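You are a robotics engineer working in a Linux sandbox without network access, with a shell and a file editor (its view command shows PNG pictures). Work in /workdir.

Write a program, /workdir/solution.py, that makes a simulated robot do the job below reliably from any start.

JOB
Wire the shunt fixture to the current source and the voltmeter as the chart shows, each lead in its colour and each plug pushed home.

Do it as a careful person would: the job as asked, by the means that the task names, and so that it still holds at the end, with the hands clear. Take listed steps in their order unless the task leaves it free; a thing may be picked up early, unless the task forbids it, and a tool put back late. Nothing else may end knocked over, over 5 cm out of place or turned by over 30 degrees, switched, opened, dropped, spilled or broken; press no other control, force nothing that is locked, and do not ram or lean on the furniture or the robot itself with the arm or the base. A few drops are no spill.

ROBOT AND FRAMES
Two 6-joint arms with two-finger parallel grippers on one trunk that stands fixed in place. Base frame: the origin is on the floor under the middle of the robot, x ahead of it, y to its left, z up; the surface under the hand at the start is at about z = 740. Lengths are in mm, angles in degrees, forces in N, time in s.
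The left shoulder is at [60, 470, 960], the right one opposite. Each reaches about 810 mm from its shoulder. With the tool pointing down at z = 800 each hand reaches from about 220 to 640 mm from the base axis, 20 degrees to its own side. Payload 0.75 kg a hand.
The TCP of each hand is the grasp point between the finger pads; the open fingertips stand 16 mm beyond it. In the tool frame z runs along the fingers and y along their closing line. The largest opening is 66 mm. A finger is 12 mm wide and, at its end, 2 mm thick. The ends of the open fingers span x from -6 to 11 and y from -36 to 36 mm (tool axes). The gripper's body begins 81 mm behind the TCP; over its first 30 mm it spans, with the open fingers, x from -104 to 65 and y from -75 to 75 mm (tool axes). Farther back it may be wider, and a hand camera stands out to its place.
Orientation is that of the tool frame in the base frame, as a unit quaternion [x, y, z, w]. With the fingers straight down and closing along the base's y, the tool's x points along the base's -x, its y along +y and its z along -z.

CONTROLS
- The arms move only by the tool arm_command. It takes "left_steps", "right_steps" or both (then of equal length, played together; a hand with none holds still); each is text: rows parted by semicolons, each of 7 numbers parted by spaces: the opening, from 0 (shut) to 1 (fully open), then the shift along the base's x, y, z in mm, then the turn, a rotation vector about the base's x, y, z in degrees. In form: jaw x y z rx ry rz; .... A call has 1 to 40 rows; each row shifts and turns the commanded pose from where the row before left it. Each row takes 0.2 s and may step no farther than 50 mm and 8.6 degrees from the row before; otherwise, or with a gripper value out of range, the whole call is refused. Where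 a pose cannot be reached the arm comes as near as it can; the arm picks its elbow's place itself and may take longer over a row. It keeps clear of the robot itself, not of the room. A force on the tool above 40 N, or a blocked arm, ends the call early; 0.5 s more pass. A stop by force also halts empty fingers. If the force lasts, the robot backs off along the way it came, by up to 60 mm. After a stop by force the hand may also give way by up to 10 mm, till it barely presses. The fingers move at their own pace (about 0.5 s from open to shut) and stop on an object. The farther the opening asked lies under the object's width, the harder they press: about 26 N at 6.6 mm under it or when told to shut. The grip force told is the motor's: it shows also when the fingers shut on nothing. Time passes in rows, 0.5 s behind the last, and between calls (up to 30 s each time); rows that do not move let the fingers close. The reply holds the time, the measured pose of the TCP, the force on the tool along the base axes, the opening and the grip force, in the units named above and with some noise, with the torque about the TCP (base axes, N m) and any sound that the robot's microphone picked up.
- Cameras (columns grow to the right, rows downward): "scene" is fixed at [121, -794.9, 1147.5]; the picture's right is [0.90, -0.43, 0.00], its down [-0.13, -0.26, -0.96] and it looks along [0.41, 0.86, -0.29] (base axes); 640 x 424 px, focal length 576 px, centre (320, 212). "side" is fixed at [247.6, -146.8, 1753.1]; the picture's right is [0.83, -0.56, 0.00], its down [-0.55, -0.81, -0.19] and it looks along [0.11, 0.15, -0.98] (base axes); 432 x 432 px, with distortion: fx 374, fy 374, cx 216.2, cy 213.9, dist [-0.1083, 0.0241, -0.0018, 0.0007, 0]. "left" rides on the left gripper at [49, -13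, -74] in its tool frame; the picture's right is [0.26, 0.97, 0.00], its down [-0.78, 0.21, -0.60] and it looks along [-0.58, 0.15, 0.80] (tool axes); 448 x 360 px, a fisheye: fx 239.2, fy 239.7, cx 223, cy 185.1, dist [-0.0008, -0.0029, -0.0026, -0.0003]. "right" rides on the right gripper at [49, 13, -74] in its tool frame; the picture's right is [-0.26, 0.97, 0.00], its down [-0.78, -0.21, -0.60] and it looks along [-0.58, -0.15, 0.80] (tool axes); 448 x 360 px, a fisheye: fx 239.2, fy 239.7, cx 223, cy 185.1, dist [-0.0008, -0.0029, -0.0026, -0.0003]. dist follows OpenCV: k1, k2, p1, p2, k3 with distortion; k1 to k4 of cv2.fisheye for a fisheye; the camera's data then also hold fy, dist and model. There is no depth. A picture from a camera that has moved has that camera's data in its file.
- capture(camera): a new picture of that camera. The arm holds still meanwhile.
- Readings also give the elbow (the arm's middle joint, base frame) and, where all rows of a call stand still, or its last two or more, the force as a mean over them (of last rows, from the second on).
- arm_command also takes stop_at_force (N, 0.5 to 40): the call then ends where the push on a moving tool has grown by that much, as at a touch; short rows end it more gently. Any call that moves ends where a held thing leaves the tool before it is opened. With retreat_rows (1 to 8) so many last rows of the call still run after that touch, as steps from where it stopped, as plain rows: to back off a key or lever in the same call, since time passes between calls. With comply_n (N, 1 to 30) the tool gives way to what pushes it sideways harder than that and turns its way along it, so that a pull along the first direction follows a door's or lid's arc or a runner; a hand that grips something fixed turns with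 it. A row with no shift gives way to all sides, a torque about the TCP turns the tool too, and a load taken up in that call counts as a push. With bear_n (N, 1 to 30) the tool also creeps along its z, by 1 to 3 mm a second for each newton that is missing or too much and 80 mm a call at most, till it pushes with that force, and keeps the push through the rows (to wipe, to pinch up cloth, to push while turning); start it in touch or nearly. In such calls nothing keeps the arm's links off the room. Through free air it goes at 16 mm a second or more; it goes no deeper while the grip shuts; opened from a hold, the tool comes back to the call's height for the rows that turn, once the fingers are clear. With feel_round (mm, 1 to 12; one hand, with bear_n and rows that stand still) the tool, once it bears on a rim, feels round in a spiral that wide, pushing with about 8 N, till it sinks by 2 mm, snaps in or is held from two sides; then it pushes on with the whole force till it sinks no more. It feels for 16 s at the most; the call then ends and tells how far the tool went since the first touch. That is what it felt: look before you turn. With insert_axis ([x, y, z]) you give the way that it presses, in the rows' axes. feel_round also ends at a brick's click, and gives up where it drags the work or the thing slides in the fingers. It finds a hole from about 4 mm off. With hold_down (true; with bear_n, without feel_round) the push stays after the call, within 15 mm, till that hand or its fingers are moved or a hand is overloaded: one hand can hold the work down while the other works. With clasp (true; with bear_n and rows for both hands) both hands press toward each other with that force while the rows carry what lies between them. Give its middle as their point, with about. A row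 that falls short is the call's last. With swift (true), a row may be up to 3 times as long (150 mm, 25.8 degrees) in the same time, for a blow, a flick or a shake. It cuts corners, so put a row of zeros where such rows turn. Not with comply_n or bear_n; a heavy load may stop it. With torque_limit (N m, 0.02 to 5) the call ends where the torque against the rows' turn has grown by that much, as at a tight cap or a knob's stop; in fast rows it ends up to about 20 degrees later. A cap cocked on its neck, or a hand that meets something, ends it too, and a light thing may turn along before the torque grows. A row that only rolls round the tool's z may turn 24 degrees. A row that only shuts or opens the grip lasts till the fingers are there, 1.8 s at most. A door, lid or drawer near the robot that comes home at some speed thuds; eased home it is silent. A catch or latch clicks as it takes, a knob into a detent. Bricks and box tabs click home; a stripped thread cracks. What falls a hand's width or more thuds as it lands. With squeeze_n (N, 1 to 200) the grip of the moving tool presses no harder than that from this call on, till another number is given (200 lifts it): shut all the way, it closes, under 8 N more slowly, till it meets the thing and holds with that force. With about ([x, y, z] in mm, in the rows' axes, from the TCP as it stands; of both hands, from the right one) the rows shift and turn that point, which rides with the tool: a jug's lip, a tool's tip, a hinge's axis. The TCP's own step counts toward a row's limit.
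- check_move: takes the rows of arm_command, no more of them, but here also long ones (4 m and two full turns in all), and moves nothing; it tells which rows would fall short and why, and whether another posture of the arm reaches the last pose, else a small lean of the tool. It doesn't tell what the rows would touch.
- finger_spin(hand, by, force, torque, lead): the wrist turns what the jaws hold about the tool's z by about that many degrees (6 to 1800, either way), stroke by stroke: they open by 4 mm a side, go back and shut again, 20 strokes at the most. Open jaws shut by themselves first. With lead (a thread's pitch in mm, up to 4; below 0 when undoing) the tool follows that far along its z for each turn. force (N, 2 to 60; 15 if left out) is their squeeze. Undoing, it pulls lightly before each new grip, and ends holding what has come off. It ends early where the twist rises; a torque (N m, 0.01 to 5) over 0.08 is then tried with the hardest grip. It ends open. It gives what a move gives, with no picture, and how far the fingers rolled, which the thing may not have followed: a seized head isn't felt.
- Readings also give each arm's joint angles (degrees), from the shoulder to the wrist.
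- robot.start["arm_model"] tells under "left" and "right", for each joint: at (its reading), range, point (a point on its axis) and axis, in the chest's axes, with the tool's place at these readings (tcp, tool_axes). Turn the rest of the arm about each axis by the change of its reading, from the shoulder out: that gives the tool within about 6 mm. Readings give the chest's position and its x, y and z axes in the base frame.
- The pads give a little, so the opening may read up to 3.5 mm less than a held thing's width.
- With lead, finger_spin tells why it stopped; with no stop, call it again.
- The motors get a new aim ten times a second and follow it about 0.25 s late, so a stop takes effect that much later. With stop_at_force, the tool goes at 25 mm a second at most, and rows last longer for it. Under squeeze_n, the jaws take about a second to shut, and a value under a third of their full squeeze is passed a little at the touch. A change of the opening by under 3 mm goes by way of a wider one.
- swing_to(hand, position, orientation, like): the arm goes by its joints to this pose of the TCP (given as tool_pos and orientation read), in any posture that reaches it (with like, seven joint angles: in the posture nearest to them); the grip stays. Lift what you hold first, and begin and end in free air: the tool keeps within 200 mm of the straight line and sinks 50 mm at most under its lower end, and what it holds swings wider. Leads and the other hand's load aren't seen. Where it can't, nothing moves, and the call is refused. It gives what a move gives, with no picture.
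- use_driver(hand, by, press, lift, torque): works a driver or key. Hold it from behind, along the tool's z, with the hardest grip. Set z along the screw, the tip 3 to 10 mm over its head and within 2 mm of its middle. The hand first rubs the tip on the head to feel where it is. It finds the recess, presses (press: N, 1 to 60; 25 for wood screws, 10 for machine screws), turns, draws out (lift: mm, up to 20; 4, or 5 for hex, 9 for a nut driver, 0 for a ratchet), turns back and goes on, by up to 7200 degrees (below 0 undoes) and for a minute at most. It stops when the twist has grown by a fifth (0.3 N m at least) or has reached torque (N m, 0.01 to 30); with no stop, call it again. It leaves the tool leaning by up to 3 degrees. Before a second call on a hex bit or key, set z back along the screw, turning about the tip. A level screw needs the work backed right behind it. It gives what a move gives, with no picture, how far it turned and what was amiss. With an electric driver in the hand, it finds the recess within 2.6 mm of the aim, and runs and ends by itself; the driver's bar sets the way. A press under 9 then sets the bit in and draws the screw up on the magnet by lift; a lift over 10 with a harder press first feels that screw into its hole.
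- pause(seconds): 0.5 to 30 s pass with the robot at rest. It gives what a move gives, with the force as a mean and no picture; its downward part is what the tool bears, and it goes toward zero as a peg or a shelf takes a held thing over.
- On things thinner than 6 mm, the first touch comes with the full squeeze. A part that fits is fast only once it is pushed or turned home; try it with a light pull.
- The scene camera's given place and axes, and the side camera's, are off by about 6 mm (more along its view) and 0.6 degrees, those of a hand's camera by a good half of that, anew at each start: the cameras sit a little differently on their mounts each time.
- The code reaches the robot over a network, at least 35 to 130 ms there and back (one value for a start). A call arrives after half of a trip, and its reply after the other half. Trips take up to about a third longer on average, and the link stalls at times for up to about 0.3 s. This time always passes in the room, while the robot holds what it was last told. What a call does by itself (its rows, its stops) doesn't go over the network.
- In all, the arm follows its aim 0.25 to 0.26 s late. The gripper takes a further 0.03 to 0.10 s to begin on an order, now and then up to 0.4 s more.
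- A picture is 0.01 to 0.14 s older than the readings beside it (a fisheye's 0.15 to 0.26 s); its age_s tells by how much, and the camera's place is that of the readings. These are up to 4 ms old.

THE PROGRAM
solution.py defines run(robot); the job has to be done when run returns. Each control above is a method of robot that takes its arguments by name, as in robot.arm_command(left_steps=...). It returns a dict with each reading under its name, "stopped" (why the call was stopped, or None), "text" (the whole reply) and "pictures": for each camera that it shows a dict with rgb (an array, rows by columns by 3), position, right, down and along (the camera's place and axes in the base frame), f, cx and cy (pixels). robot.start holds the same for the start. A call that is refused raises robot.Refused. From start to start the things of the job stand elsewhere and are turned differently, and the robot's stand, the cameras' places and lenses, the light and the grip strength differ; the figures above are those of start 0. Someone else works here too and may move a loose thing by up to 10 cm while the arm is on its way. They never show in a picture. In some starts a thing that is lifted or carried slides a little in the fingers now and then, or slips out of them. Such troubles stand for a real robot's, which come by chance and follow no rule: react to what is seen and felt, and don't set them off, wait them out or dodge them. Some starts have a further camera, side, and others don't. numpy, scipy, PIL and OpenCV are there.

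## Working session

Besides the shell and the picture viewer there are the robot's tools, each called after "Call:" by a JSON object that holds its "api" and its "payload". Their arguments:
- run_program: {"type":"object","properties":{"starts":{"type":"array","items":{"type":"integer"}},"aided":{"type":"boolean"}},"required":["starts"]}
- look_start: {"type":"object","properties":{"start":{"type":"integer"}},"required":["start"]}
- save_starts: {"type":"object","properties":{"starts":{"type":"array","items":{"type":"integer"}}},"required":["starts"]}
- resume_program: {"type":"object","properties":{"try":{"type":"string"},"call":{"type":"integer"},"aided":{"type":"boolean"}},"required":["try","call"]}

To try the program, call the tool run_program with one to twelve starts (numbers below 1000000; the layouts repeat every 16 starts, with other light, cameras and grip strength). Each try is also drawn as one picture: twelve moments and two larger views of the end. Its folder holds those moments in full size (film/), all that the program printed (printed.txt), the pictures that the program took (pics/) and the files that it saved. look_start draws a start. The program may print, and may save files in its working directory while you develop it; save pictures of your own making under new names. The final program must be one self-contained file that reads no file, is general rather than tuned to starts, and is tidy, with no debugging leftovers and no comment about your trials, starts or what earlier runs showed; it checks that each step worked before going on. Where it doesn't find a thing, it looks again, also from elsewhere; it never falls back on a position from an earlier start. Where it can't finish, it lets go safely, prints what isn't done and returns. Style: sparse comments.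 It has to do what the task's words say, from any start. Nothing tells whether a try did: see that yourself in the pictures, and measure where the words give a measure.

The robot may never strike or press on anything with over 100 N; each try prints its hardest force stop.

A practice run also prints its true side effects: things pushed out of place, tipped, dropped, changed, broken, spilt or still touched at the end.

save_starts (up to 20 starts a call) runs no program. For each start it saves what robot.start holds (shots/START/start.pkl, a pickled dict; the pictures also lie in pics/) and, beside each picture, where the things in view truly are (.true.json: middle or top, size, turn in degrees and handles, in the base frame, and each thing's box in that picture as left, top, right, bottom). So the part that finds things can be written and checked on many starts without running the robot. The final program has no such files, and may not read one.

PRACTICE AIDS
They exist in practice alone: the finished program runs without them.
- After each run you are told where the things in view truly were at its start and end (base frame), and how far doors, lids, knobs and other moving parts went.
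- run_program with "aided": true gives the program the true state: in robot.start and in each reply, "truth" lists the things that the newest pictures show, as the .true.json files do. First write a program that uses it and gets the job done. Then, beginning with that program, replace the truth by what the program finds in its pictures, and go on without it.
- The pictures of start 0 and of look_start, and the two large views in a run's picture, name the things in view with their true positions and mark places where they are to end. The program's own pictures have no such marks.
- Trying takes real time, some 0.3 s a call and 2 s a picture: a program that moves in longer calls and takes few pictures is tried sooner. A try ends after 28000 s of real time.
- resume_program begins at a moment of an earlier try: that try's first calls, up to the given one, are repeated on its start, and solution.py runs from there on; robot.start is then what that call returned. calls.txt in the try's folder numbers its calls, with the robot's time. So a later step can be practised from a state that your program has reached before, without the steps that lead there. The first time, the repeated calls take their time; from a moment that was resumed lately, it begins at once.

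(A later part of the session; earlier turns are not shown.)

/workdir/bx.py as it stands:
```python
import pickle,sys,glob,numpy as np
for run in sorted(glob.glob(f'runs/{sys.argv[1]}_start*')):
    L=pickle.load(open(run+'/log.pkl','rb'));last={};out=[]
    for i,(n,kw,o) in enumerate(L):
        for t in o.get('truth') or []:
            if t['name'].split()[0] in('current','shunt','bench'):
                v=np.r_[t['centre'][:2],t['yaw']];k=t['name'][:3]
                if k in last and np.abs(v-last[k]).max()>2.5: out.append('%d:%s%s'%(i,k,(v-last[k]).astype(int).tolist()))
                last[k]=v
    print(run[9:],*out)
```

```bash
cd /workdir && sed -n 470,900p src/e_job.py
```

```text
            arm.step(p + R @ LEAN.T @ [-height / 2, aside, height], R)
        say('over', arm.pose[0] - p - R @ LEAN.T @ [-low / 2, aside, low])  #D
        arm.grip(opening)
        if abs(aside) > 1:
            arm.step(p + R @ LEAN.T @ [-low / 2, 0, low], R)
        arm.press(p - .7 * UP, R)
        high = arm.pose[0][2] - p[2]
        if high > 1.5:
            arm.press(p - (.7 + min(high, 4)) * UP, R)
        high = arm.pose[0][2] - p[2]
        say('down', arm.pose[0] - p, arm.gap)  #D
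        arm.ease_off()
        if high > 3.5 and back < BODY:
            raise Setback('something lies in the way of the fingers')
        arm.grip(0)
        say('grip', arm.pose[0] - p, arm.gap)  #D
        for height in (10, 20):
            if back > BODY and arm.gap < thin:
                arm.grip(opening)
                arm.step(p + R @ LEAN.T @ [-height / 2, 0, height], R)
                arm.grip(0)
                say('grip', arm.pose[0] - p, arm.gap)  #D
        if not thin < arm.gap < thick:
            raise Setback('the fingers did not close on the lead alone')

    def take(self, arm, table, places, colour):
        """Draw a lead out from under what lies over it and lift it; tell whether its plug is in hand, and alone."""
        place, held, grasp = self.best_grasp(arm, table, places, colour)
        self.bad_grasps.append(place[:2])
        self.grasp(arm, *grasp)
        self.held, arm.strain, (p, R) = held, np.zeros(6), arm.pose
        draw = -min(TIP + held[0] + 6, 60) * heading(place[3])
        draw[0] -= min(self.overhang(behind(place, -held[0]) + np.r_[draw, 0, 0], self.wired), 40)
        for end in (p + share * draw + 6 * UP for share in (1, .5)):
            if self.fits(arm, end, R, SCANT) and not self.blocked(end, R, self.wired):
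                self.carry(arm, [(p + 3 * UP, R), (end, R)])
                break
        else:  #D
            say('NOSLIDE')  #D
        self.rise(arm, CARRIED - held[2])
        if arm.gap < LEAD_GAP[0]:
            raise Setback(f'the {colour} lead slipped out')
        if held[0] < BODY:
            cover = overlaid(self.inspect(arm.look(), colour, fresh=True), colour, self.held)
            say('cover', cover, 'TRAPPED' * int(cover > 11))  #D
            if cover > 11 and self.attempts[self.socket] < 3:
                return False
        self.bad_grasps.pop()
        return held[0] < BODY

    def pick(self, arm, plug, colour):
        """Take a lying plug by its body if that is free and in reach, or else by its neck or cable."""
        plug, table = self.hover(arm, plug, colour)
        places = [(behind(plug, back), back, RADIUS, .012 * abs(back - GRASP[0])) for back in (4, 0, 8)]
        places += [(place, 21 + 5 * i, CABLE_RADIUS if i > 1 else NECK_RADII[i], 2 + .05 * i)
                   for i, place in enumerate(table.trace(plug, colour)[:12])]
        return self.take(arm, table, places, colour)

    def cable_before(self, name, plug):
        """A top view and a cable's last stretch in it, followed from its plug or else from its wired end."""
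        start, steps = (self.seat(MATE[name]), 74) if plug is None else (plug, 24)
        tables = [table.joined(self.maps) for table in self.maps]
        table, path = max(((table, table.trace(start, COLOUR[name], steps)) for table in tables),
                          key=lambda fit: fit[0].painted(fit[1], COLOUR[name]).sum())
        if plug is not None:
            return table, zip(path[8:], 61 + 5 * np.arange(17))
        path[:, 3] = path[:, 3] % 360 - 180
        return table, zip(path[:49:-1], 50 + 5 * np.arange(25))

    def fish(self, name, plug):
        """Draw the loose plug of a half-wired lead into the open by its cable."""
        colour, options, wish = COLOUR[name], [], (90, 130, 60)[self.fished[name] % 3]
        self.fished[name] += 1
        table, stretch = self.cable_before(name, plug)
        for place, back in stretch:
            cost = abs(back - wish) / 40 + abs(place[3]) / 90 + table.clearance(place, colour, CABLE_RADIUS)[0]
            shows = table.painted(place[None], colour)[0] > .5
            for arm, skew in itertools.product(self.arms, (0, 40) if shows else ()):
                grip = skewed(place, skew)
                roll = self.roll_on_table(arm, grip)
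                if roll is not None and not self.blocked(*hand_pose(grip[:3], grip[3], roll, GRASP), self.wired):
                    options.append((cost + abs(roll) / 12 + skew / 20, arm, place, back))
        if not options:
            raise Setback(f'the {colour} cable cannot be followed')
        _, arm, place, back = min(options, key=first)
        say('FISH', name, arm.side, place, back)  #D
        table = self.top_view(arm, behind(place, -GRASP[0]))
        path = table.trace(behind(place, -46), colour, doubt=19)[:12]
        places = [(x, min(back - 25 + 5 * i, 130), CABLE_RADIUS, 0) for i, x in enumerate(path) if back + 5 * i > 60]
        self.take(arm, table, places, colour)
        self.put_down()

    def inspect(self, camera, colour, fresh):
        """Bring the plug's place between the fingers up to date; give the camera in the upright hand's frame."""
        arm = self.arm
        if not BODY_GAP[0] < arm.gap < BODY_GAP[1]:
            raise Setback(f'the {colour} plug slipped')
        finder = PlugFinder(camera.at(LEAN @ arm.mount.p, LEAN @ arm.mount.R), colour)
        expected = self.held * [1, 0, 1, 0, 1]
        held, quality = finder.refine(self.held, expected, (1.5, .5, .7, 1.5, 2))
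        say('held', held, round(quality, 2))  #D
        if fresh or quality < .75 * self.outline:
            changes = lattice(np.arange(-8, 8.1), [-.7, 0, .7], np.arange(-2, 2.1), [0], np.arange(-15, 15.1, 3))
            other, self.outline = finder.refine(finder.search(expected, changes), expected, (4, .5, .9, 1.5, 6))
            say('held fresh', other, round(self.outline, 2))  #D
            if self.outline > quality + (-.03 if fresh else .1):
                held, quality = other, self.outline
            elif fresh:
                self.outline = quality
        if quality > .3:
            self.held = held
        elif quality < .12 or (fresh and self.attempts[self.socket] < 2):
            raise Setback(f'the {colour} plug cannot be made out in the hand')
        elif fresh:
            self.outline = 1.
        return finder.camera

    def plug_in_hand(self):
        p, R = self.arm.pose
        centre, axis = plug_pose(self.held)
        return p + R @ LEAN.T @ centre, R @ LEAN.T @ axis

    def pin_from(self, mouth, box):
        centre, axis = self.plug_in_hand()
        return (centre + TIP * axis - mouth) @ box.axes

    def let_go(self, opening):
        """Open the fingers and draw them up past the plug."""
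        arm, self.held = self.arm, None
        arm.grip(opening)
        p, R = arm.pose
        arm.step(p + R @ LEAN.T @ [0, 0, 20], R)
        self.rise(arm, TABLE + 75)

    def lay(self, spot):
        arm = self.arm
        roll = self.roll_on_table(arm, behind(spot, self.held[0])) or 0.
        p, R = hand_pose(np.r_[behind(spot, self.held[0])[:2], LYING], spot[3], roll, table_grasp(roll, opening=14))
        self.travel(arm, p + (CARRIED - LYING) * UP, R, CARRIED - self.held[2])
        for height in (28, 12):
            arm.step(p + height * UP, R)
        arm.press(p, R)
        say('lay', spot, roll, arm.pose[0] - p, arm.gap)  #D
        arm.ease_off()
        self.let_go(19)

    def approach(self, name):
        """Bring the pin just before its socket by sight; give the mouth and the roll, or None if it stays off."""
        arm, box, colour = self.arm, self.box_of[name], COLOUR[name]
        mouth, roll, doubted = box.socket(name), None, self.attempts[name] < 2
        for count, (distance, height) in enumerate([(85, 15), (28, 0), (12, 0), (4, 0), (4, 0), (4, 0)]):
            if count < 2:
                roll = self.roll_for(arm, self.home(name), box.yaw, self.held)
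            if roll is None or not -18 < self.held[4] < 14:
                raise Setback(f'the {colour} plug cannot be brought to {name} in this grasp')
            p, R = hand_pose(mouth - (TIP + distance) * box.axes[:, 0] + height * UP, box.yaw, roll, self.held)
            if count == 0:
                self.travel(arm, np.r_[p[:2], max(p[2], arm.pose[0][2])], R, p[2] - 15)
            elif arm.step(p, R) > 8 and count > 1:
                raise Setback(f'the {colour} lead is caught')
            camera = arm.look()
            self.inspect(camera, colour, fresh=count == 0)
            camera = camera.without(plug_solids(*self.plug_in_hand(), tail=40) + self.wired_plugs(), 3)
            shifts = [box.socket(name) - mouth] + [np.zeros(3)] * (count == 1)
            guesses = [box.relative(camera.nudged(np.r_[shift, 0, 0, 0])) for shift in shifts]
            seen, match = max((box.align(guess, 3, .7, slide=3 * (count < 2)) for guess in guesses), key=second)
            if match > (.72 if count else .85):
                mouth = camera.p + camera.R @ seen.R.T @ ([0, box.sockets[name], SOCKET_HEIGHT] - seen.p)
                doubted = False
            elif count == 1 and match < .55 and doubted:
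                raise Setback(f'socket {name} is not where it was')
            say('approach', distance, 'roll', roll, 'match %.2f' % match, 'miss', self.pin_from(mouth, box), 'mouth', mouth - box.socket(name), truth(name))  #D
            if count > 2 and np.hypot(*self.pin_from(mouth, box)[1:]) < 2.5:
                return mouth, roll
        return None

    def bear(self, box, mouth, roll, depth, force):
        """Aim the pin at a depth in its socket, giving the soft joints the lead that the force takes up."""
        arm, inward = self.arm, box.axes[:, 0]
        goal = arm.joints(*hand_pose(mouth + (depth - TIP) * inward, box.yaw, roll, self.held))
        jacobian = arm.chain.forward(goal)[2]
        play = np.clip(np.linalg.solve(jacobian, np.r_[inward, 0, 0, 0]) / .02, -1, 1) * arm.PLAY
        give = np.degrees(jacobian[:3].T @ inward) / 1000 / arm.STIFFNESS
        arm.command(goal + play + give * force)

    def push(self, name, mouth, roll, stages):
        """Press the plug in until it snaps, and then on to its stop; tell whether the pin went in."""
        arm, box = self.arm, self.box_of[name]
        arm.heard = ''
        self.snapped.discard(name)
        for depth, force in stages:
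            self.bear(box, mouth, roll, depth, force)
            reached, *aside = self.pin_from(mouth, box)
            missed = depth > 4 and (reached < 5 or np.hypot(*aside) > 5)
            say('push', depth, force, self.pin_from(mouth, box), truth(name), arm.heard)  #D
            if 'snap' in arm.heard or reached > 18 or missed:
                break
        if 'snap' in arm.heard:
            self.snapped.add(name)
            self.bear(box, mouth, roll, 14, max(force + 1.5, 10.5))
            say('bottom', self.pin_from(mouth, box), truth(name))  #D
        arm.command(arm.q)
        return name in self.snapped or not missed

    def plug_in(self, name):
        arm, box = self.arm, self.box_of[name]
        for _ in range(3):
            aimed = self.approach(name)
            if aimed and self.push(name, *aimed, PUSH[:-2]):
                break
            say('REDO')  #D
            p, R = arm.pose
            arm.move(p - 30 * box.axes[:, 0], R)
        else:
            raise Setback(f'the pin does not enter socket {name}')
        self.wired.add(name)
        self.reseats[name] = 0
        self.let_go(22)
        self.secure(name)

    def check(self, arm, name):
        """How far a plug stands out of its socket, or None if it is not to be seen there.

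        A black plug does not show against a dark front, so only its outline against the table counts.
        """
        box = self.box_of[name]
        for aside in (0, 14, -14):
            centre = self.home(name) + box.axes @ [-12 - abs(aside), aside, 48]
            roll = self.roll_for(arm, centre, box.yaw, GRASP)
            seen = roll is not None and self.sight(box, self.view(arm, *hand_pose(centre, box.yaw, roll, GRASP)))
            if seen:
                alike = [(box.solid() - box.origin) @ box.axes] * (box.meter and COLOUR[name] == 'black')
                finder = PlugFinder(seen.without(alike, 1), COLOUR[name])
                home = np.array([-SEATED, box.sockets[name], SOCKET_HEIGHT, 0, 0])
                x = finder.search(home, lattice(np.arange(-12, 2.1, .5), [-.5, 0, .5], [0], [0], [0]))
                x, quality = finder.refine(x, home, (10, .4, .2, 1, .5))
                say('check', name, x - home, round(quality, 2), truth(name))  #D
                if quality > .3:
                    return home[0] - x[0]
        return None

    def secure(self, name):
        """Make sure that a socket holds its plug and that it is home."""
        box, rolls = self.box_of[name], self.socket_rolls(name)
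        arm = self.arm if self.arm in rolls else min(rolls, key=lambda other: abs(rolls[other]), default=self.arm)
        while True:
            out = self.check(arm, name)
            if out is None:
                self.wired.discard(name)
                raise Setback(f'there is no {COLOUR[name]} plug in socket {name}')
            sure = name in self.snapped or self.reseats[name] > 1
            if (sure and out < 2.3) or (self.reseats[name] and out < 1.2):
                return
            if self.reseats[name] > 4 or not rolls:
                raise Setback(f'the plug in socket {name} does not go home')
            self.reseats[name] += 1
            say('RESEAT', name)  #D
            arm = min(rolls, key=lambda other: abs(rolls[other]) + 6 * (other is not arm))
            if arm is not self.arm:
                out = self.check(arm, name) or out
            self.use(arm)
            p, R = hand_pose(self.home(name) - out * box.axes[:, 0], box.yaw, rolls[arm], GRASP)
            self.grasp(arm, p, R, 22, GRASP[0])
            self.held, self.checked = GRASP, set()
            try:
                self.push(name, box.socket(name), rolls[arm], PUSH[2:])
            finally:
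                self.let_go(22)

    def put_down(self, plug=None, at_free_spot=True):
        """Lay what is held close to where it is, and tell the place; plug is where it lay."""
        arm = self.arm
        p, R = arm.pose
        if p[0] > self.front - 70:
            arm.move(np.r_[self.front - 80, p[1:]], R)
        centre, axis = self.plug_in_hand()
        spot = np.r_[centre[:2], LYING, bearing(axis), 0]
        if at_free_spot:
            spot = self.free_spot(spot if plug is None else plug, arm, arm, spot)
        self.lay(spot)
        return spot

    def recover(self):
        """Lay down what is in the hand, then lift the hand and draw it back from the instruments."""
        arm = self.arm
        for at_free_spot in (True, False):
            if self.held is not None and arm.gap > LEAD_GAP[0] and arm.pose[0][2] > TABLE + 32:
                with contextlib.suppress(Setback):
                    self.put_down(at_free_spot=at_free_spot)
        with contextlib.suppress(Setback):
            if arm.opening < 40:
                self.let_go(max(arm.opening, 19))
        with contextlib.suppress(Setback):
            p, R = arm.pose
            arm.move(np.array([min(p[0], self.front - 70), p[1], max(p[2], TABLE + 100)]), R)

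    def wire_next(self):
        plugs = self.loose_plugs()
        for name in (MATE[other] for other in sorted(self.wired) if MATE[other] not in self.wired):
            stranded = name not in plugs or not any(self.stance(arm, plugs[name]) for arm in self.arms)
            stubborn = self.attempts[name] > 3 * self.fished[name] + 2
            if (stranded or stubborn) and (self.fished[name] < 3 or len(plugs) < 2):
                self.socket = name
                return self.fish(name, plugs.get(name))
        name, picker, setter = self.choose(plugs)
        plug, self.socket = plugs[name], name
        say('=====', name, plug, picker.side, setter.side)  #D
        self.attempts[name] += 1
        for _ in range(5):
            if not self.pick(picker, plug, COLOUR[name]):
                plug = self.put_down(plug)
            elif picker is setter:
                return self.plug_in(name)
            else:
                plug, picker = self.free_spot(plug, picker, setter), setter
                self.lay(plug)
        raise Setback(f'the {COLOUR[name]} plug cannot be got free')

    def check_all(self):
        """Go along the sockets until every plug is found home with none touched since."""
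        while unchecked := self.wired - self.checked:
            name = min(unchecked, key=lambda name: self.home(name)[1])
            self.secure(name)
            self.checked.add(name)

    def work(self):
        """Wire and check everything; give the sockets that are not done."""
        most, fruitless = 0, 0
        while fruitless < 14:
            most, fruitless = (len(self.wired), 0) if len(self.wired) > most else (most, fruitless + 1)
            try:
                if not self.prepared:
                    self.prepare()
                elif len(self.wired) < len(COLOUR):
                    self.checked.clear()
                    self.wire_next()
                else:
                    self.check_all()
                    say('DONE')  #D
                    break
            except (Setback, ValueError) as setback:
                print('Trying again:', setback)
                say('SETBACK', setback)  #D
                self.recover()
        done = set(self.checked)
        for name in sorted(self.wired - done):
            with contextlib.suppress(Setback):
                self.secure(name)
                done.add(name)
        for arm in self.arms:
            with contextlib.suppress(Setback):
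                self.park(arm)
        return [name for name in COLOUR if name not in done]


def run(robot):
    missing = Bench(robot).work()
    print('Not done: ' + ', '.join(f'the {COLOUR[name]} plug in {name}' for name in missing) if missing
          else 'All eight plugs are home.')
```

```bash
cd /workdir && cat src/d_arm.py && cat x_exp.py | head -120
```

```text
class Setback(Exception):
    """A step did not work; the job goes on from a fresh look."""


class Chain:
    """Kinematics of an arm's six moving joints."""
    USED = [0, 1, 3, 4, 5, 6]

    def __init__(self, start, side):
        model = start['arm_model'][side]
        chest, axes = np.array(start['chest position']), np.array(start['chest axes'])
        self.zero, self.range = (np.array(model[k], float)[self.USED] for k in ('at', 'range'))
        self.points = chest + np.array(model['point'])[self.USED] @ axes
        self.axes = unit(np.array(model['axis'])[self.USED] @ axes)
        self.tcp = chest + np.array(model['tcp']) @ axes
        self.tool = Rotation.from_matrix((np.array(model['tool_axes']) @ axes).T).as_matrix()

    def forward(self, q):
        """Position, axes and Jacobian (per degree) of the tool."""
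        R, t, points, axes = np.eye(3), np.zeros(3), [], []
        for point, axis, step in zip(self.points, self.axes, turn(self.axes * (q - self.zero)[:, None])):
            points.append(R @ point + t)
            axes.append(R @ axis)
            R, t = R @ step, t + R @ (point - step @ point)
        p, axes = R @ self.tcp + t, np.array(axes)
        return p, R @ self.tool, np.hstack([np.radians(np.cross(axes, p - points)), axes]).T

    def inverse(self, p, R, q):
        for _ in range(40):
            at, axes, jacobian = self.forward(q)
            step = np.linalg.solve(jacobian, np.r_[p - at, turn_of(R @ axes.T)])
            q = q + step * min(1, 15 / (np.abs(step).max() + 1e-9))
            if np.abs(step).max() < 1e-3:
                break
        return q

    def slack(self, p, R):
        """How far the arm is from being stretched straight, with the tool there."""
        shoulder, elbow, wrist = self.points[[1, 2, 4]]
        length = np.linalg.norm(elbow - shoulder) + np.linalg.norm(wrist - elbow)
        return length - np.linalg.norm(p + R @ self.tool.T @ (wrist - self.tcp) - shoulder, axis=-1)

    def reaches(self, p, R, slack, margin):
        if self.slack(p, R) < slack:
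            return False
        q = self.inverse(p, R, self.zero)
        return np.linalg.norm(self.forward(q)[0] - p) < 1 and np.all((q[:, None] - self.range) * [1, -1] > margin)


class Arm:
    """An arm whose true joint angles are its readings q plus offset; aim is what it was last told."""
    PLAY = np.array([.16, .94, .45, .12, .18, .1])
    STIFFNESS = np.array([1.25, 5, 3, 1, 2.2, .17])

    def __init__(self, robot, side):
        self.robot, self.side, self.sign = robot, side, 1 if side == 'left' else -1
        self.chain = Chain(robot.start, side)
        self.offset, self.strain, self.opening, self.heard = np.zeros(6), np.zeros(6), OPEN, ''
        self.read(robot.start)
        self.aim = self.q
        camera, (p, R) = Camera(robot.start['pictures'][side]), self.pose
        self.mount = camera.at(R.T @ (camera.p - p), R.T @ camera.R)

    def read(self, reply):
        p, quaternion, angles, self.gap = (reply[f'{self.side}_{name}'] for name in
                                           ('tool_pos', 'orientation', 'joint angles', 'finger_gap'))
        self.q = self.chain.inverse(p, Rotation.from_quat(quaternion).as_matrix(), np.array(angles)[Chain.USED])
        self.force = np.array(reply.get(self.side + '_mean force', reply[self.side + '_wrist_force']))  #D

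    @property
    def pose(self):
        return self.chain.forward(self.q + self.offset)[:2]

    def joints(self, p, R):
        q = self.chain.inverse(p, R, self.q + self.offset)
        if np.linalg.norm(self.chain.forward(q)[0] - p) > 1:
            raise Setback(f'a pose is beyond the reach of the {self.side} arm')
        return q - self.offset

    def command(self, aim, ease=(.25, .12, .05, 0)):
        """Go straight to a new aim, slowing down by the shares in ease."""
        (a, A, _), (b, B, _) = self.chain.forward(self.aim), self.chain.forward(aim)
        shift, twist = b - a, turn_of(B @ A.T)
        count = int(max(np.linalg.norm(shift) / 30, np.linalg.norm(twist) / 8)) + 1
        shares = np.r_[np.ones(count), ease] / (count + sum(ease))
        text = '; '.join(' '.join(f'{value:.4f}' for value in (self.opening / OPEN, *share * shift, *share * twist))
                         for share in shares)
        try:
            reply = self.robot.arm_command(**{self.side + '_steps': text})
        except self.robot.Refused as refusal:
            raise Setback(f'a move of the {self.side} arm was refused: {refusal}') from None
        self.read(reply)
        self.aim = aim
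        self.heard += reply.get('heard') or ''
        if reply.get('heard'):  #D
            say('heard', reply['heard'])  #D
        if reply['stopped']:
            self.aim = self.q
            raise Setback(f"the {self.side} arm was stopped: {reply['stopped']}")

    def press(self, p, R):
        """One straight move, aimed beyond its goal by the joints' play, which is returned."""
        (at, axes), goal = self.pose, self.joints(p, R)
        way = np.linalg.solve(self.chain.forward(goal)[2], np.r_[p - at, turn_of(R @ axes.T)])
        lag, play = self.aim - self.q, np.sign(way) * self.PLAY
        self.command(goal + lag + np.clip(np.abs(way) / .12, 0, 1) * (play - lag))
        return play

    def ease_off(self):
        self.command(self.q + np.clip(self.aim - self.q, -.6 * self.PLAY, .6 * self.PLAY))

    def step(self, p, R):
        """Like press, in free air: what the arm lags beyond the play is its strain, and stays made up for."""
        before = self.q
        play = self.press(p, R)
        lag = self.aim - self.q
        play = np.where(np.abs(self.q - before) > .2, play, np.clip(lag, -self.PLAY, self.PLAY))
        self.aim, self.strain = self.q + play, self.strain + lag - play
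        return np.linalg.norm(self.pose[0] - p)

    @property
    def drag(self):
        """How far the strain holds the tool back, seen from above."""
        return np.linalg.norm(self.chain.forward(self.q)[2][:2] @ self.strain)

    def move(self, p, R):
        start, miss = self.pose, self.step(p, R)
        if miss > 12:  #D
            say('MOVE miss', self.pose[0] - p)  #D
        if miss > 9 and self.step(p, R) > 20:
            self.step(*start)
            raise Setback(f'something holds the {self.side} arm back')

    def grip(self, opening):
        self.opening = opening
        self.command(self.aim, ease=(0, 0))

    def camera_at(self, q):
        p, R, _ = self.chain.forward(q + self.offset)
        return self.mount.at(p + R @ self.mount.p, R @ self.mount.R)

    def look(self):
        picture = Camera(self.robot.capture(camera=self.side)['pictures'][self.side])
        self.mount.rgb = picture.rgb
        fingers = finger_solids(self.gap, 1) + finger_solids(self.gap, -1)
        camera = self.camera_at(self.q)
        camera.clear = self.mount.without(fingers).clear
        return camera


def calibrate(arms, boxes, sightings):
    """Solve for the joints' offsets and the boxes' places from (arm, q, box, camera in the box's frame)."""
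    spread, middle = np.tile([1.2, .5, .9, 2.6, 1.8, 3.6], 2), UP * 50

    def adopt(x):
        for arm, offset in zip(arms, x[:12].reshape(2, 6)):
            arm.offset = offset
        for box, place in zip(boxes, x[12:].reshape(-1, 3)):
            box.origin, box.yaw = np.r_[place[:2], TABLE], place[2]

    def misfit(x):
        adopt(x)
        rows = [x[:12] / spread / 2]
        for arm, q, box, seen in sightings:
            camera = box.relative(arm.camera_at(q))
            R, noise = camera.R @ seen.R.T, np.linalg.norm(seen.p - middle) / 400
            rows += [(camera.p + R @ (middle - seen.p) - middle) / noise, turn_of(R) / (.7 * noise)]
        return np.concatenate(rows)

    guess = np.concatenate([arm.offset for arm in arms] + [[*box.origin[:2], box.yaw] for box in boxes])
    adopt(least_squares(misfit, guess, loss='soft_l1').x)




def _aim(self, box, mouth, roll, depth, F):
    arm, inward = self.arm, box.axes[:, 0]
    goal = arm.joints(*hand_pose(mouth + (depth - TIP) * inward, box.yaw, roll, self.held))
    jacobian = arm.chain.forward(goal)[2]
    play = np.clip(np.linalg.solve(jacobian, np.r_[inward, 0, 0, 0]) / .02, -1, 1) * arm.PLAY * np.sign(F[0])
    return goal + play + np.degrees(jacobian[:3].T @ box.axes @ F) / 1000 / arm.STIFFNESS


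def _sweep(arm, aims):
    rows = []
    for aim in aims:
        (a, A, _), (b, B, _) = arm.chain.forward(arm.aim), arm.chain.forward(aim)
        n = int(max(np.linalg.norm(b - a) / 140, np.linalg.norm(turn_of(B @ A.T)) / 25)) + 1
        rows += [' '.join('%.4f' % v for v in (0, *(b - a) / n, *turn_of(B @ A.T) / n))] * n
        arm.aim = aim
    reply = arm.robot.arm_command(**{arm.side + '_steps': '; '.join(rows)}, swift=True)
    arm.read(reply); arm.heard += reply.get('heard') or ''
    if reply['stopped']:
        arm.aim = arm.q; raise Setback('stopped')


_MODES = dict(a=('S', 0, 0), b=('S', -2, -1), c=('S', -4.5, -1), d=('S', -3.5, -2.8), e=('B', -3.5, -2), f=('T', -3, -1.5), g=('U', -3, -1.5))
_TRIALS = [(m, b) for m in _MODES for b in ((0, 0), (0, 0), (2, 1))]
_choose = Bench.choose
Bench.choose = lambda self, plugs: _choose(self, {k: v for k, v in plugs.items() if k == 'VOLTS'})
_FIRST = []


def _face():
    b = _TRUE['bench voltmeter']
    return np.r_[np.array(b['centre'][:2]) + (turn(UP * (b['yaw'] + 90)) @ [-55, 0, 0])[:2], b['yaw']]


def _plug_in(self, name):
    arm, box = self.arm, self.box_of[name]
    if not _FIRST:
        _FIRST.append(_time.time()); np.random.default_rng(int(abs(arm.q[0]) * 1000)).shuffle(_TRIALS)
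    while _TRIALS and _time.time() - _FIRST[0] < 1100:
        self.attempts[name] = 2
        aimed = self.approach(name)
        if not aimed:
            p, R = arm.pose; arm.move(p - 30 * box.axes[:, 0], R); continue
        mouth, roll = aimed
        key, hidden = _TRIALS.pop()
        mode, bias = _MODES[key][0], np.add(hidden, _MODES[key][1:])
        f0, c0, arm.heard, trace = _face(), np.r_[_TRUE['bench voltmeter']['centre'][:2], _TRUE['bench voltmeter']['yaw']], '', []

        def aim(depth, force, side=(0, 0)):
            return _aim(self, box, mouth, roll, depth, np.r_[force, np.add(side, np.multiply(bias, np.clip(force, 0, 30) / 9.5 * (depth > 8)))])

        def note(tag):
            v = self.pin_from(mouth, box); trace.append((tag, *v.round(1)))
            say('x', tag, v, truth(name), arm.heard); return v

        arm.command(aim(4, 1)); arm.command(aim(8, 4.5)); ref = note(4.5)
        if ref[0] > 5:
            side = np.zeros(2)
            for depth, force in PUSH[2:7] if mode in 'SF' else ((14, 10), (14, 11.5), (14, 13)) if mode == 'B' else ((14, 15), (14, 18)) if mode == 'T' else ((14, 21), (14, 24)):
                if mode == 'B':
                    _sweep(arm, [aim(6, -1)] * 3 * (force > 10) + [aim(depth, force)] * 2)
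                elif mode in 'TU':
                    _sweep(arm, [aim(4, -1.5)] * 4 + [aim(depth, force)] + [aim(12, 4)] * 2)
                elif mode == 'W':
                    _sweep(arm, [aim(depth, force - 1)] + [aim(depth, force - .5, 3 * heading(a)[:2]) for a in np.arange(180, 541, 60.)] + [aim(depth, force - .5)] * 2)
                else:
                    arm.command(aim(depth, force, side))
                v = note(force)
                if mode == 'F':
                    side = np.clip(side - 2 * (v[1:] - .7 * ref[1:] - [.1, -.25]), -5, 5)
                if 'snap' in arm.heard or v[0] > 18: break
        arm.command(arm.q)
        snapped = 'snap' in arm.heard
        say('TRIAL', key, hidden, snapped, trace[-1][0], (np.r_[_TRUE['bench voltmeter']['centre'][:2], _TRUE['bench voltmeter']['yaw']] - c0).tolist(), trace)
        at = self.pin_from(mouth, box); mouth = mouth + box.axes @ [at[0] - 14, at[1], 0]
        for force in ((7, 9, 11, 13) if snapped else (4, 7, 9)):
            arm.command(_aim(self, box, mouth, roll, 12, np.r_[-force, .2 * force, -.1 * force]))
            if note(-force)[0] < 4: break
        p, R = arm.pose
        arm.move(p - 15 * box.axes[:, 0], R)
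        d = _face() - f0
        box.origin, box.yaw = box.origin + np.r_[d[:2], 0], box.yaw + d[2]
    raise RuntimeError('end')


Bench.plug_in = _plug_in
```

```bash
cd /workdir && sed -n 1,130p src/e_job.py
```

```text
LEAN = tool_axes(18)
GRASP = np.array([4., 0, -11.8, 0, 0])
HAND = np.vstack(finger_solids(26, 1) + finger_solids(26, -1)
                 + [lattice(np.linspace(-104, 65, 22), np.linspace(-75, 75, 16), [-81])])
FINGERTIPS = np.vstack([lattice(np.linspace(-1.2 - .36 * d, 8.4 + .2 * d, 4), np.linspace(-1, 1, 9) * (13.4 + .42 * d),
                                [FINGER_END - d]) for d in range(0, 55, 6)])
LYING, CARRIED = TABLE + RADIUS, TABLE + 62
BODY_GAP, LEAD_GAP, CABLE_GAP = (9, 13), (1.2, 13), (1.2, 4.5)
# Rolls of the hand to try: the largest roll, and the room to keep (arm's slack, joints' range, gap to the boxes).
ROOMY, FAIR, SCANT = (24, 8, 4), (14, 8, 4), (8, 8, 4)
TABLE_ROLLS, SOCKET_ROLLS = ((6, ROOMY), (12, FAIR)), ((10, ROOMY), (22, FAIR), (26, SCANT))
TIGHT_ROLLS = (26, (14, 6, 2)), (26, (8, 4, -2))
STANCES = (4, 0), (8, 0), (4, 20), (21, 0), (35, 0), (50, 0), (65, 0), (4, 40), (35, 40), (65, 40)
# Stages of a push: the depth that the pin is aimed at, and the force that is added.
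PUSH = ((4, 1), (8, 4.5), (12, 7.5), (14, 9.5), (14, 11), (14, 12.5), (14, 14), (14, 16))


def hand_pose(centre, yaw, roll, held):
    """The tool's pose that puts a plug level at centre; held is the plug's x as seen from the upright hand."""
    R = turn(UP * yaw) @ turn([roll, 0, 0]) @ turn([0, held[4], 0]) @ turn(UP * -held[3])
    return centre - R @ held[:3], R @ LEAN


def table_grasp(roll, across=0., opening=22., pitch=0.):
    """The grasp of a place on the table that just sets the lower fingertip down."""
    lower = opening / 2 + 2.4 - np.sign(roll) * across
    return np.array([0, across, GRASP[2] - lower * abs(np.sin(np.radians(roll))), 0, -pitch])


def behind(plug, distance):
    return plug - distance * np.r_[heading(*plug[3:]), 0, 0]


def skewed(place, angle):
    """A place turned toward the instruments by up to angle, as the closing fingers will turn the lead."""
    return place - [0, 0, 0, np.clip(place[3], -angle, angle), 0]


def cable_between(a, b):
    """Roughly where the cable between two plugs runs, as seen from above."""
    t = np.linspace(0, 1, 60)[:, None]
    weights = [1, 3, 3, 1] * t ** np.arange(4) * (1 - t) ** np.arange(4)[::-1]
    for bow in range(60, 330, 5):
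        path = weights @ np.array([behind(a, NECK), behind(a, bow), behind(b, bow), behind(b, NECK)])[:, :2]
        if np.linalg.norm(np.diff(path, axis=0), axis=1).sum() > CABLE_LENGTH:
            break
    return path


class Bench:
    def __init__(self, robot):
        self.arms = [Arm(robot, side) for side in ('left', 'right')]
        self.boxes = instruments()
        self.box_of = {name: box for box in self.boxes for name in box.sockets}
        self.wired, self.snapped, self.checked, self.bad_grasps, self.maps = set(), set(), set(), [], []
        self.attempts, self.snags, self.fished, self.reseats = (collections.Counter() for _ in range(4))
        self.arm, self.socket, self.held, self.outline, self.prepared = self.arms[0], None, None, 0., False

    # Getting about

    def use(self, arm):
        """Park the other arm."""
        if self.arm is not arm:
            self.park(self.arm)
            self.arm = arm

    @staticmethod
    def rise(arm, height):
        p, R = arm.pose
        if p[2] < height - 5:
            arm.move(np.r_[p[:2], height], R)

    @property
    def front(self):
        """The x of the nearest corner of any instrument."""
        return min(box.solid()[:, 0].min() for box in self.boxes) if self.prepared else np.inf

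    def travel(self, arm, p, R, height):
        """Go across the bench at a height, and never sideways close along the instruments.

        A plug that comes up inside the loop of a wired lead first goes forward, so that the loop slides off its neck.
        """
        self.rise(arm, height)
        (at, axes), limit = arm.pose, self.front - (26 if self.held is None else TIP + self.held[0] + 44)
        stops = [(np.r_[limit, place[1:]], turned) for place, turned in ((at, axes), (p, R))
                 if abs(p[1] - at[1]) > 20 and place[0] > limit + 3]
        if self.held is None:
            for stop in stops:
                arm.step(*stop)
            return arm.move(p, R)
        if any(self.beyond_loop(name, at[1], p[1]) > 20 for name in self.wired if MATE[name] in self.wired):
            ahead = (np.r_[x, at[1:]] for x in np.arange(limit, at[0] + 15, -12))
            stops = [(place, R) for place in ahead if self.fits(arm, place, R, SCANT)][:1] + stops
            say('FORWARD', stops[0][0] - at if stops else None, p - at)  #D
        self.carry(arm, stops + [(p, R)])

    def carry(self, arm, stops):
        """Go in short steps, and all the way back if a caught cable drags on the soft arm."""
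        way, arm.strain = [arm.pose], arm.strain * (arm.drag > 7)
        drags = []  #D
        for p, R in stops:
            at, axes = way[-1]
            twist = turn_of(R @ axes.T)
            count = int(max(np.linalg.norm(p - at) / 25, np.linalg.norm(twist) / 15)) + 1
            for share in np.arange(1, count + 1) / count:
                way.append((at + share * (p - at), turn(share * twist) @ axes))
                arm.step(*way[-1])
                drags.append(round(arm.drag))  #D
                if arm.drag > min(15 + 8 * self.snags[self.socket], 40):
                    say('SNAG', drags)  #D
                    self.snags[self.socket] += 1
                    for pose in way[-2::-1]:
                        arm.step(*pose)
                    raise Setback(f'the {COLOUR[self.socket]} lead is caught on the way')
        say('carry', drags)  #D

    def park(self, arm):
        self.rise(arm, TABLE + 90)
        arm.opening = OPEN
        self.travel(arm, np.array([300, 280 * arm.sign, TABLE + 210]), tool_axes(), TABLE + 90)

    def view(self, arm, p, R):
        self.use(arm)
        self.rise(arm, TABLE + 75)
        arm.opening = OPEN
        self.travel(arm, np.array(p, float), R, TABLE + 75)
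        return arm.look()

    def overview(self, x, y):
        arm = self.arm if abs(y) < 70 else self.arms[int(y < 0)]
```

```bash
cd /workdir && cat t65.py | head -50; ls runs | sed 's/_start.*//' | sort -u | tr '\n' ' '; timeout 300 python3 t65.py 2>&1 | tail -60
```

```text
import glob,re,collections,numpy as np
S=collections.defaultdict(list);bad=[]
for f in sorted(glob.glob('runs/0??_start*/out.txt')):
    run=f.split('/')[1]
    if int(run[:3])<16: continue
    n=int(run.split('start')[1]);L=open(f).read().splitlines();seq=[];kind='';
    def flush():
        global seq
        if seq and seq[-1][0]>5:
            S[name,side,kind].append((seq[-1][0] if seq[-1][1] else -seq[-1][0],n%16))
            if not seq[-1][1] or kind or seq[-1][0]>12: bad.append('%s L%d %s %s %s %s'%(run,n%16,name,side,kind,seq[-1][2]))
        seq=[]
    for l in L:
        if m:=re.match(r'(\d+) ===== (\w+).* (\w+)$',l): flush();name=m[2];side=m[3][0];kind=''
        if m:=re.match(r'(\d+) RESEAT (\w+)',l): flush();name=m[2];kind='re'
        if 'REDO' in l: flush()
        if m:=re.match(r'(\d+) push (\S+) (\S+) .*T (.*) box',l): seq.append((float(m[3]),'snap' in l,m[1]+' F'+m[3]+' '+m[4]+(' SNAP' if 'snap' in l else '')))
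    flush()
for k in sorted(S):
    if not k[2]: print(k,sorted(collections.Counter(x[0] for x in S[k]).items()))
print('\n'.join(bad))
for k in (('VOLTS','r',''),('COM','r',''),('PLUS','l','')):
    d=collections.defaultdict(list)
    for f,l in S[k]: d[l].append(f)
    print(k,sorted(d.items()))
002 003 004 005 006 007 008 009 010 011 012 013 014 015 016 017 018 019 020 021 022 023 026 027 028 ('C', 'r', '') [(-9.5, 1), (7.5, 4), (9.5, 39), (11.0, 7), (12.5, 2)]
('COM', 'r', '') [(-12.5, 3), (7.5, 3), (9.5, 51), (11.0, 3)]
('D', 'r', '') [(-12.5, 5), (9.5, 29), (11.0, 21), (12.5, 5)]
('MINUS', 'l', '') [(9.5, 50), (11.0, 8), (12.5, 2)]
('PLUS', 'l', '') [(-12.5, 2), (9.5, 53), (11.0, 6)]
('VOLTS', 'r', '') [(-12.5, 2), (7.5, 2), (9.5, 50), (11.0, 5), (12.5, 2)]
016_start0 L0 A r  388 F12.5 [-16.    0.8  -1.1] yaw 0 tilt 93
016_start0 L0 A r re 409 F9.5 [-14.    0.8  -0.1] yaw 0 tilt 91 SNAP
016_start25 L9 A r  426 F12.5 [-14.    1.   -0.1] yaw -1 tilt 89 SNAP
016_start26 L10 PLUS l  82 F12.5 [-18.4  -0.5  -2.1] yaw 0 tilt 94
016_start26 L10 PLUS l re 98 F11 [-15.4  -0.6  -0.1] yaw 0 tilt 91 SNAP
016_start3 L3 D r  500 F12.5 [-17.    1.    0.9] yaw -2 tilt 88
016_start8 L8 VOLTS r  626 F12.5 [-17.1  -1.3  -1.1] yaw 2 tilt 92
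016_start8 L8 VOLTS r re 646 F16 [-16.3  -0.1   1.9] yaw 1 tilt 85
016_start8 L8 VOLTS r re 661 F7.5 [-15.5   1.1  -0.1] yaw -1 tilt 90
017_start3 L3 VOLTS r  228 F12.5 [-14.    0.   -0.1] yaw 0 tilt 89 SNAP
017_start3 L3 D r  415 F12.5 [-18.    1.    0.9] yaw -2 tilt 87
017_start3 L3 D r re 431 F9.5 [-14.    0.   -0.1] yaw -1 tilt 89 SNAP
017_start36 L4 D r  473 F12.5 [-16.    0.2   0.9] yaw -1 tilt 88 SNAP
017_start37 L5 COM r  85 F12.5 [-19.    1.   -3.1] yaw 0 tilt 96
017_start37 L5 COM r re 102 F11 [-15.    1.   -0.1] yaw 0 tilt 90 SNAP
017_start37 L5 MINUS l  383 F12.5 [-15.1  -0.6  -1.1] yaw 0 tilt 93 SNAP
018_start52 L4 A r  175 F12.5 [-15.   -0.2   0.9] yaw 2 tilt 88 SNAP
018_start52 L4 COM r  336 F12.5 [-19.   -0.3  -3.1] yaw 0 tilt 97
018_start52 L4 COM r re 352 F11 [-14.   -0.2  -0.1] yaw 0 tilt 89 SNAP
018_start58 L10 D r  407 F12.5 [-15.    0.   -0.1] yaw 0 tilt 91 SNAP
018_start73 L9 MINUS l  258 F12.5 [-14.    0.   -1.1] yaw 0 tilt 92 SNAP
020_start35 L3 B r  183 F12.5 [-14.    0.    0.9] yaw 0 tilt 88 SNAP
020_start46 L14 COM r  326 F12.5 [-17.4   0.4  -3.1] yaw 1 tilt 96
020_start46 L14 COM r re 342 F9.5 [-14.5   0.7  -0.1] yaw -1 tilt 90 SNAP
020_start68 L4 A r  169 F12.5 [-17.   -1.2   0.9] yaw 1 tilt 87
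020_start68 L4 A r re 186 F11 [-14.   -0.2  -0.1] yaw 0 tilt 90 SNAP
020_start87 L7 B r  220 F12.5 [-14.    1.    0.9] yaw -1 tilt 88 SNAP
026_start2004 L4 PLUS l  129 F12.5 [-19.    0.8  -2.1] yaw -1 tilt 95
026_start2004 L4 PLUS l re 146 F11 [-14.1   0.6  -1.1] yaw 0 tilt 92 SNAP
026_start2004 L4 A r  195 F12.5 [-15.   -1.2   0.9] yaw 2 tilt 87 SNAP
026_start2007 L7 D r  451 F12.5 [-14.    0.   -1.1] yaw 0 tilt 92 SNAP
026_start3003 L11 D r  411 F12.5 [-15.    1.2  -0.1] yaw -1 tilt 89 SNAP
026_start3021 L13 D r  328 F12.5 [-17.    0.2   0.9] yaw 0 tilt 87
026_start3021 L13 D r re 344 F9.5 [-16.    0.2  -0.1] yaw 0 tilt 89 SNAP
026_start3021 L13 VOLTS r  497 F12.5 [-14.7   0.8   0.9] yaw 0 tilt 88 SNAP
026_start3028 L4 C r  384 F9.5 [-20.    1.   -4.1] yaw 16 tilt 100
026_start3028 L4 C r  402 F12.5 [-14.    1.   -1.1] yaw 3 tilt 92 SNAP
026_start3028 L4 D r  489 F12.5 [-17.    1.2   0.9] yaw -2 tilt 88
026_start3028 L4 D r re 505 F11 [-14.    0.2  -0.1] yaw 0 tilt 89 SNAP
026_start3036 L12 C l  215 F12.5 [-19.   -2.   -4.1] yaw -1 tilt 98
026_start3036 L12 C l re 236 F9.5 [-14.    0.   -1.1] yaw -1 tilt 92 SNAP
026_start3042 L2 D r  575 F12.5 [-18.    0.3   0.9] yaw -2 tilt 89
026_start3042 L2 D r re 592 F11 [-15.   -0.8  -0.1] yaw 0 tilt 89 SNAP
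026_start3042 L2 VOLTS r  740 F12.5 [-18.2  -1.5   0.9] yaw 4 tilt 88
026_start3042 L2 VOLTS r re 759 F16 [-17.9  -0.8   1.9] yaw 1 tilt 86
026_start3042 L2 VOLTS r re 778 F16 [-16.7   0.1   1.9] yaw 1 tilt 88
026_start3044 L4 A r  192 F12.5 [-18.   -1.3   1.9] yaw 1 tilt 86
026_start3044 L4 A r re 209 F11 [-14.   -0.2  -0.1] yaw -1 tilt 90 SNAP
026_start3050 L10 A r  128 F12.5 [-14.    0.   -0.1] yaw 0 tilt 89 SNAP
026_start3050 L10 C r  360 F12.5 [-14.    0.   -0.1] yaw 0 tilt 89 SNAP
026_start3050 L10 D r  444 F12.5 [-15.    0.   -0.1] yaw 0 tilt 89 SNAP
('VOLTS', 'r', '') [(0, [9.5, 9.5, 9.5]), (1, [9.5, 11.0]), (2, [9.5, 11.0, -12.5]), (3, [11.0, 12.5, 11.0]), (4, [9.5, 9.5, 9.5, 9.5, 9.5, 9.5, 9.5]), (5, [9.5, 9.5, 9.5, 9.5]), (6, [9.5, 9.5, 9.5, 9.5, 9.5, 9.5]), (7, [9.5, 11.0, 9.5, 9.5, 9.5, 9.5, 9.5]), (8, [-12.5, 9.5, 9.5, 9.5]), (9, [7.5, 9.5, 9.5, 9.5, 9.5]), (10, [9.5, 9.5, 9.5, 9.5]), (11, [9.5, 9.5, 7.5]), (12, [9.5, 9.5, 9.5]), (13, [9.5, 9.5, 12.5]), (14, [9.5, 9.5]), (15, [9.5, 9.5])]
('COM', 'r', '') [(0, [9.5, 9.5, 9.5]), (1, [9.5, 9.5]), (2, [9.5, 9.5, 9.5]), (3, [9.5, 9.5, 11.0]), (4, [7.5, 9.5, -12.5, 9.5, 9.5, 9.5, 9.5]), (5, [9.5, -12.5, 9.5, 9.5]), (6, [11.0, 9.5, 9.5, 9.5, 9.5, 9.5]), (7, [11.0, 9.5, 9.5, 9.5, 9.5, 9.5]), (8, [7.5, 9.5, 9.5, 9.5]), (9, [9.5, 9.5, 9.5, 9.5, 9.5]), (10, [9.5, 9.5, 9.5, 9.5]), (11, [9.5, 9.5, 9.5]), (12, [9.5, 7.5, 9.5]), (13, [9.5, 9.5, 9.5]), (14, [9.5, -12.5]), (15, [9.5, 9.5])]
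('PLUS', 'l', '') [(0, [9.5, 9.5, 9.5]), (1, [9.5, 9.5]), (2, [9.5, 9.5, 11.0]), (3, [9.5, 9.5, 9.5]), (4, [9.5, 9.5, 9.5, 9.5, -12.5, 9.5, 11.0]), (5, [9.5, 9.5, 9.5, 9.5]), (6, [9.5, 9.5, 9.5, 9.5, 11.0, 9.5]), (7, [9.5, 9.5, 9.5, 9.5, 9.5, 9.5, 9.5]), (8, [9.5, 9.5, 9.5, 9.5]), (9, [9.5, 9.5, 9.5, 9.5, 9.5]), (10, [-12.5, 9.5, 9.5, 9.5]), (11, [9.5, 9.5, 9.5]), (12, [9.5, 11.0, 9.5]), (13, [9.5, 9.5, 11.0]), (14, [9.5, 9.5]), (15, [9.5, 11.0])]
```

```bash
cd /workdir && python3 bx.py 026; python3 bx.py 020; cat t54.py
```

```text
start2004
start2007
start3000
start3003
start3013
start3021 502:shu[2, 3, 0]
start3028
start3030
start3036
start3042 759:ben[10, -9, 1] 778:ben[10, -10, 1]
start3044
start3050
start32
start33
start35
start40
start43
start44
start45
start46
start47
start68
start86
start87
import pickle,sys,glob,numpy as np,collections
H=collections.Counter();odd=[]
for run in sorted(sum((glob.glob(f'runs/{r}_start*') for r in sys.argv[1:]),[])):
    L=pickle.load(open(run+'/log.pkl','rb'));box={};pl={}
    for n,kw,o in L:
        for t in o.get('truth') or []:
            if t['name'].split()[0] in('current','shunt','bench'): box[t['name'][:3]]=t
    for n,kw,o in L[-8:]:
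        for t in o.get('truth') or []:
            if 'banana' in t['name']: pl[t['name'],round(t['centre'][1]/10)]=t
    for t in pl.values():
        b=min(box.values(),key=lambda b:abs(b['centre'][1]-t['centre'][1]));a=np.radians(b['yaw']+90)
        d=(np.subtract(t['centre'][:2],b['centre'][:2]))@[np.cos(a),np.sin(a)]+55
        H[round(d)]+=1
        if d<-15.6: odd.append((run[5:],t['name'][:4],round(d,1)))
print(sorted(H.items()),odd)
```

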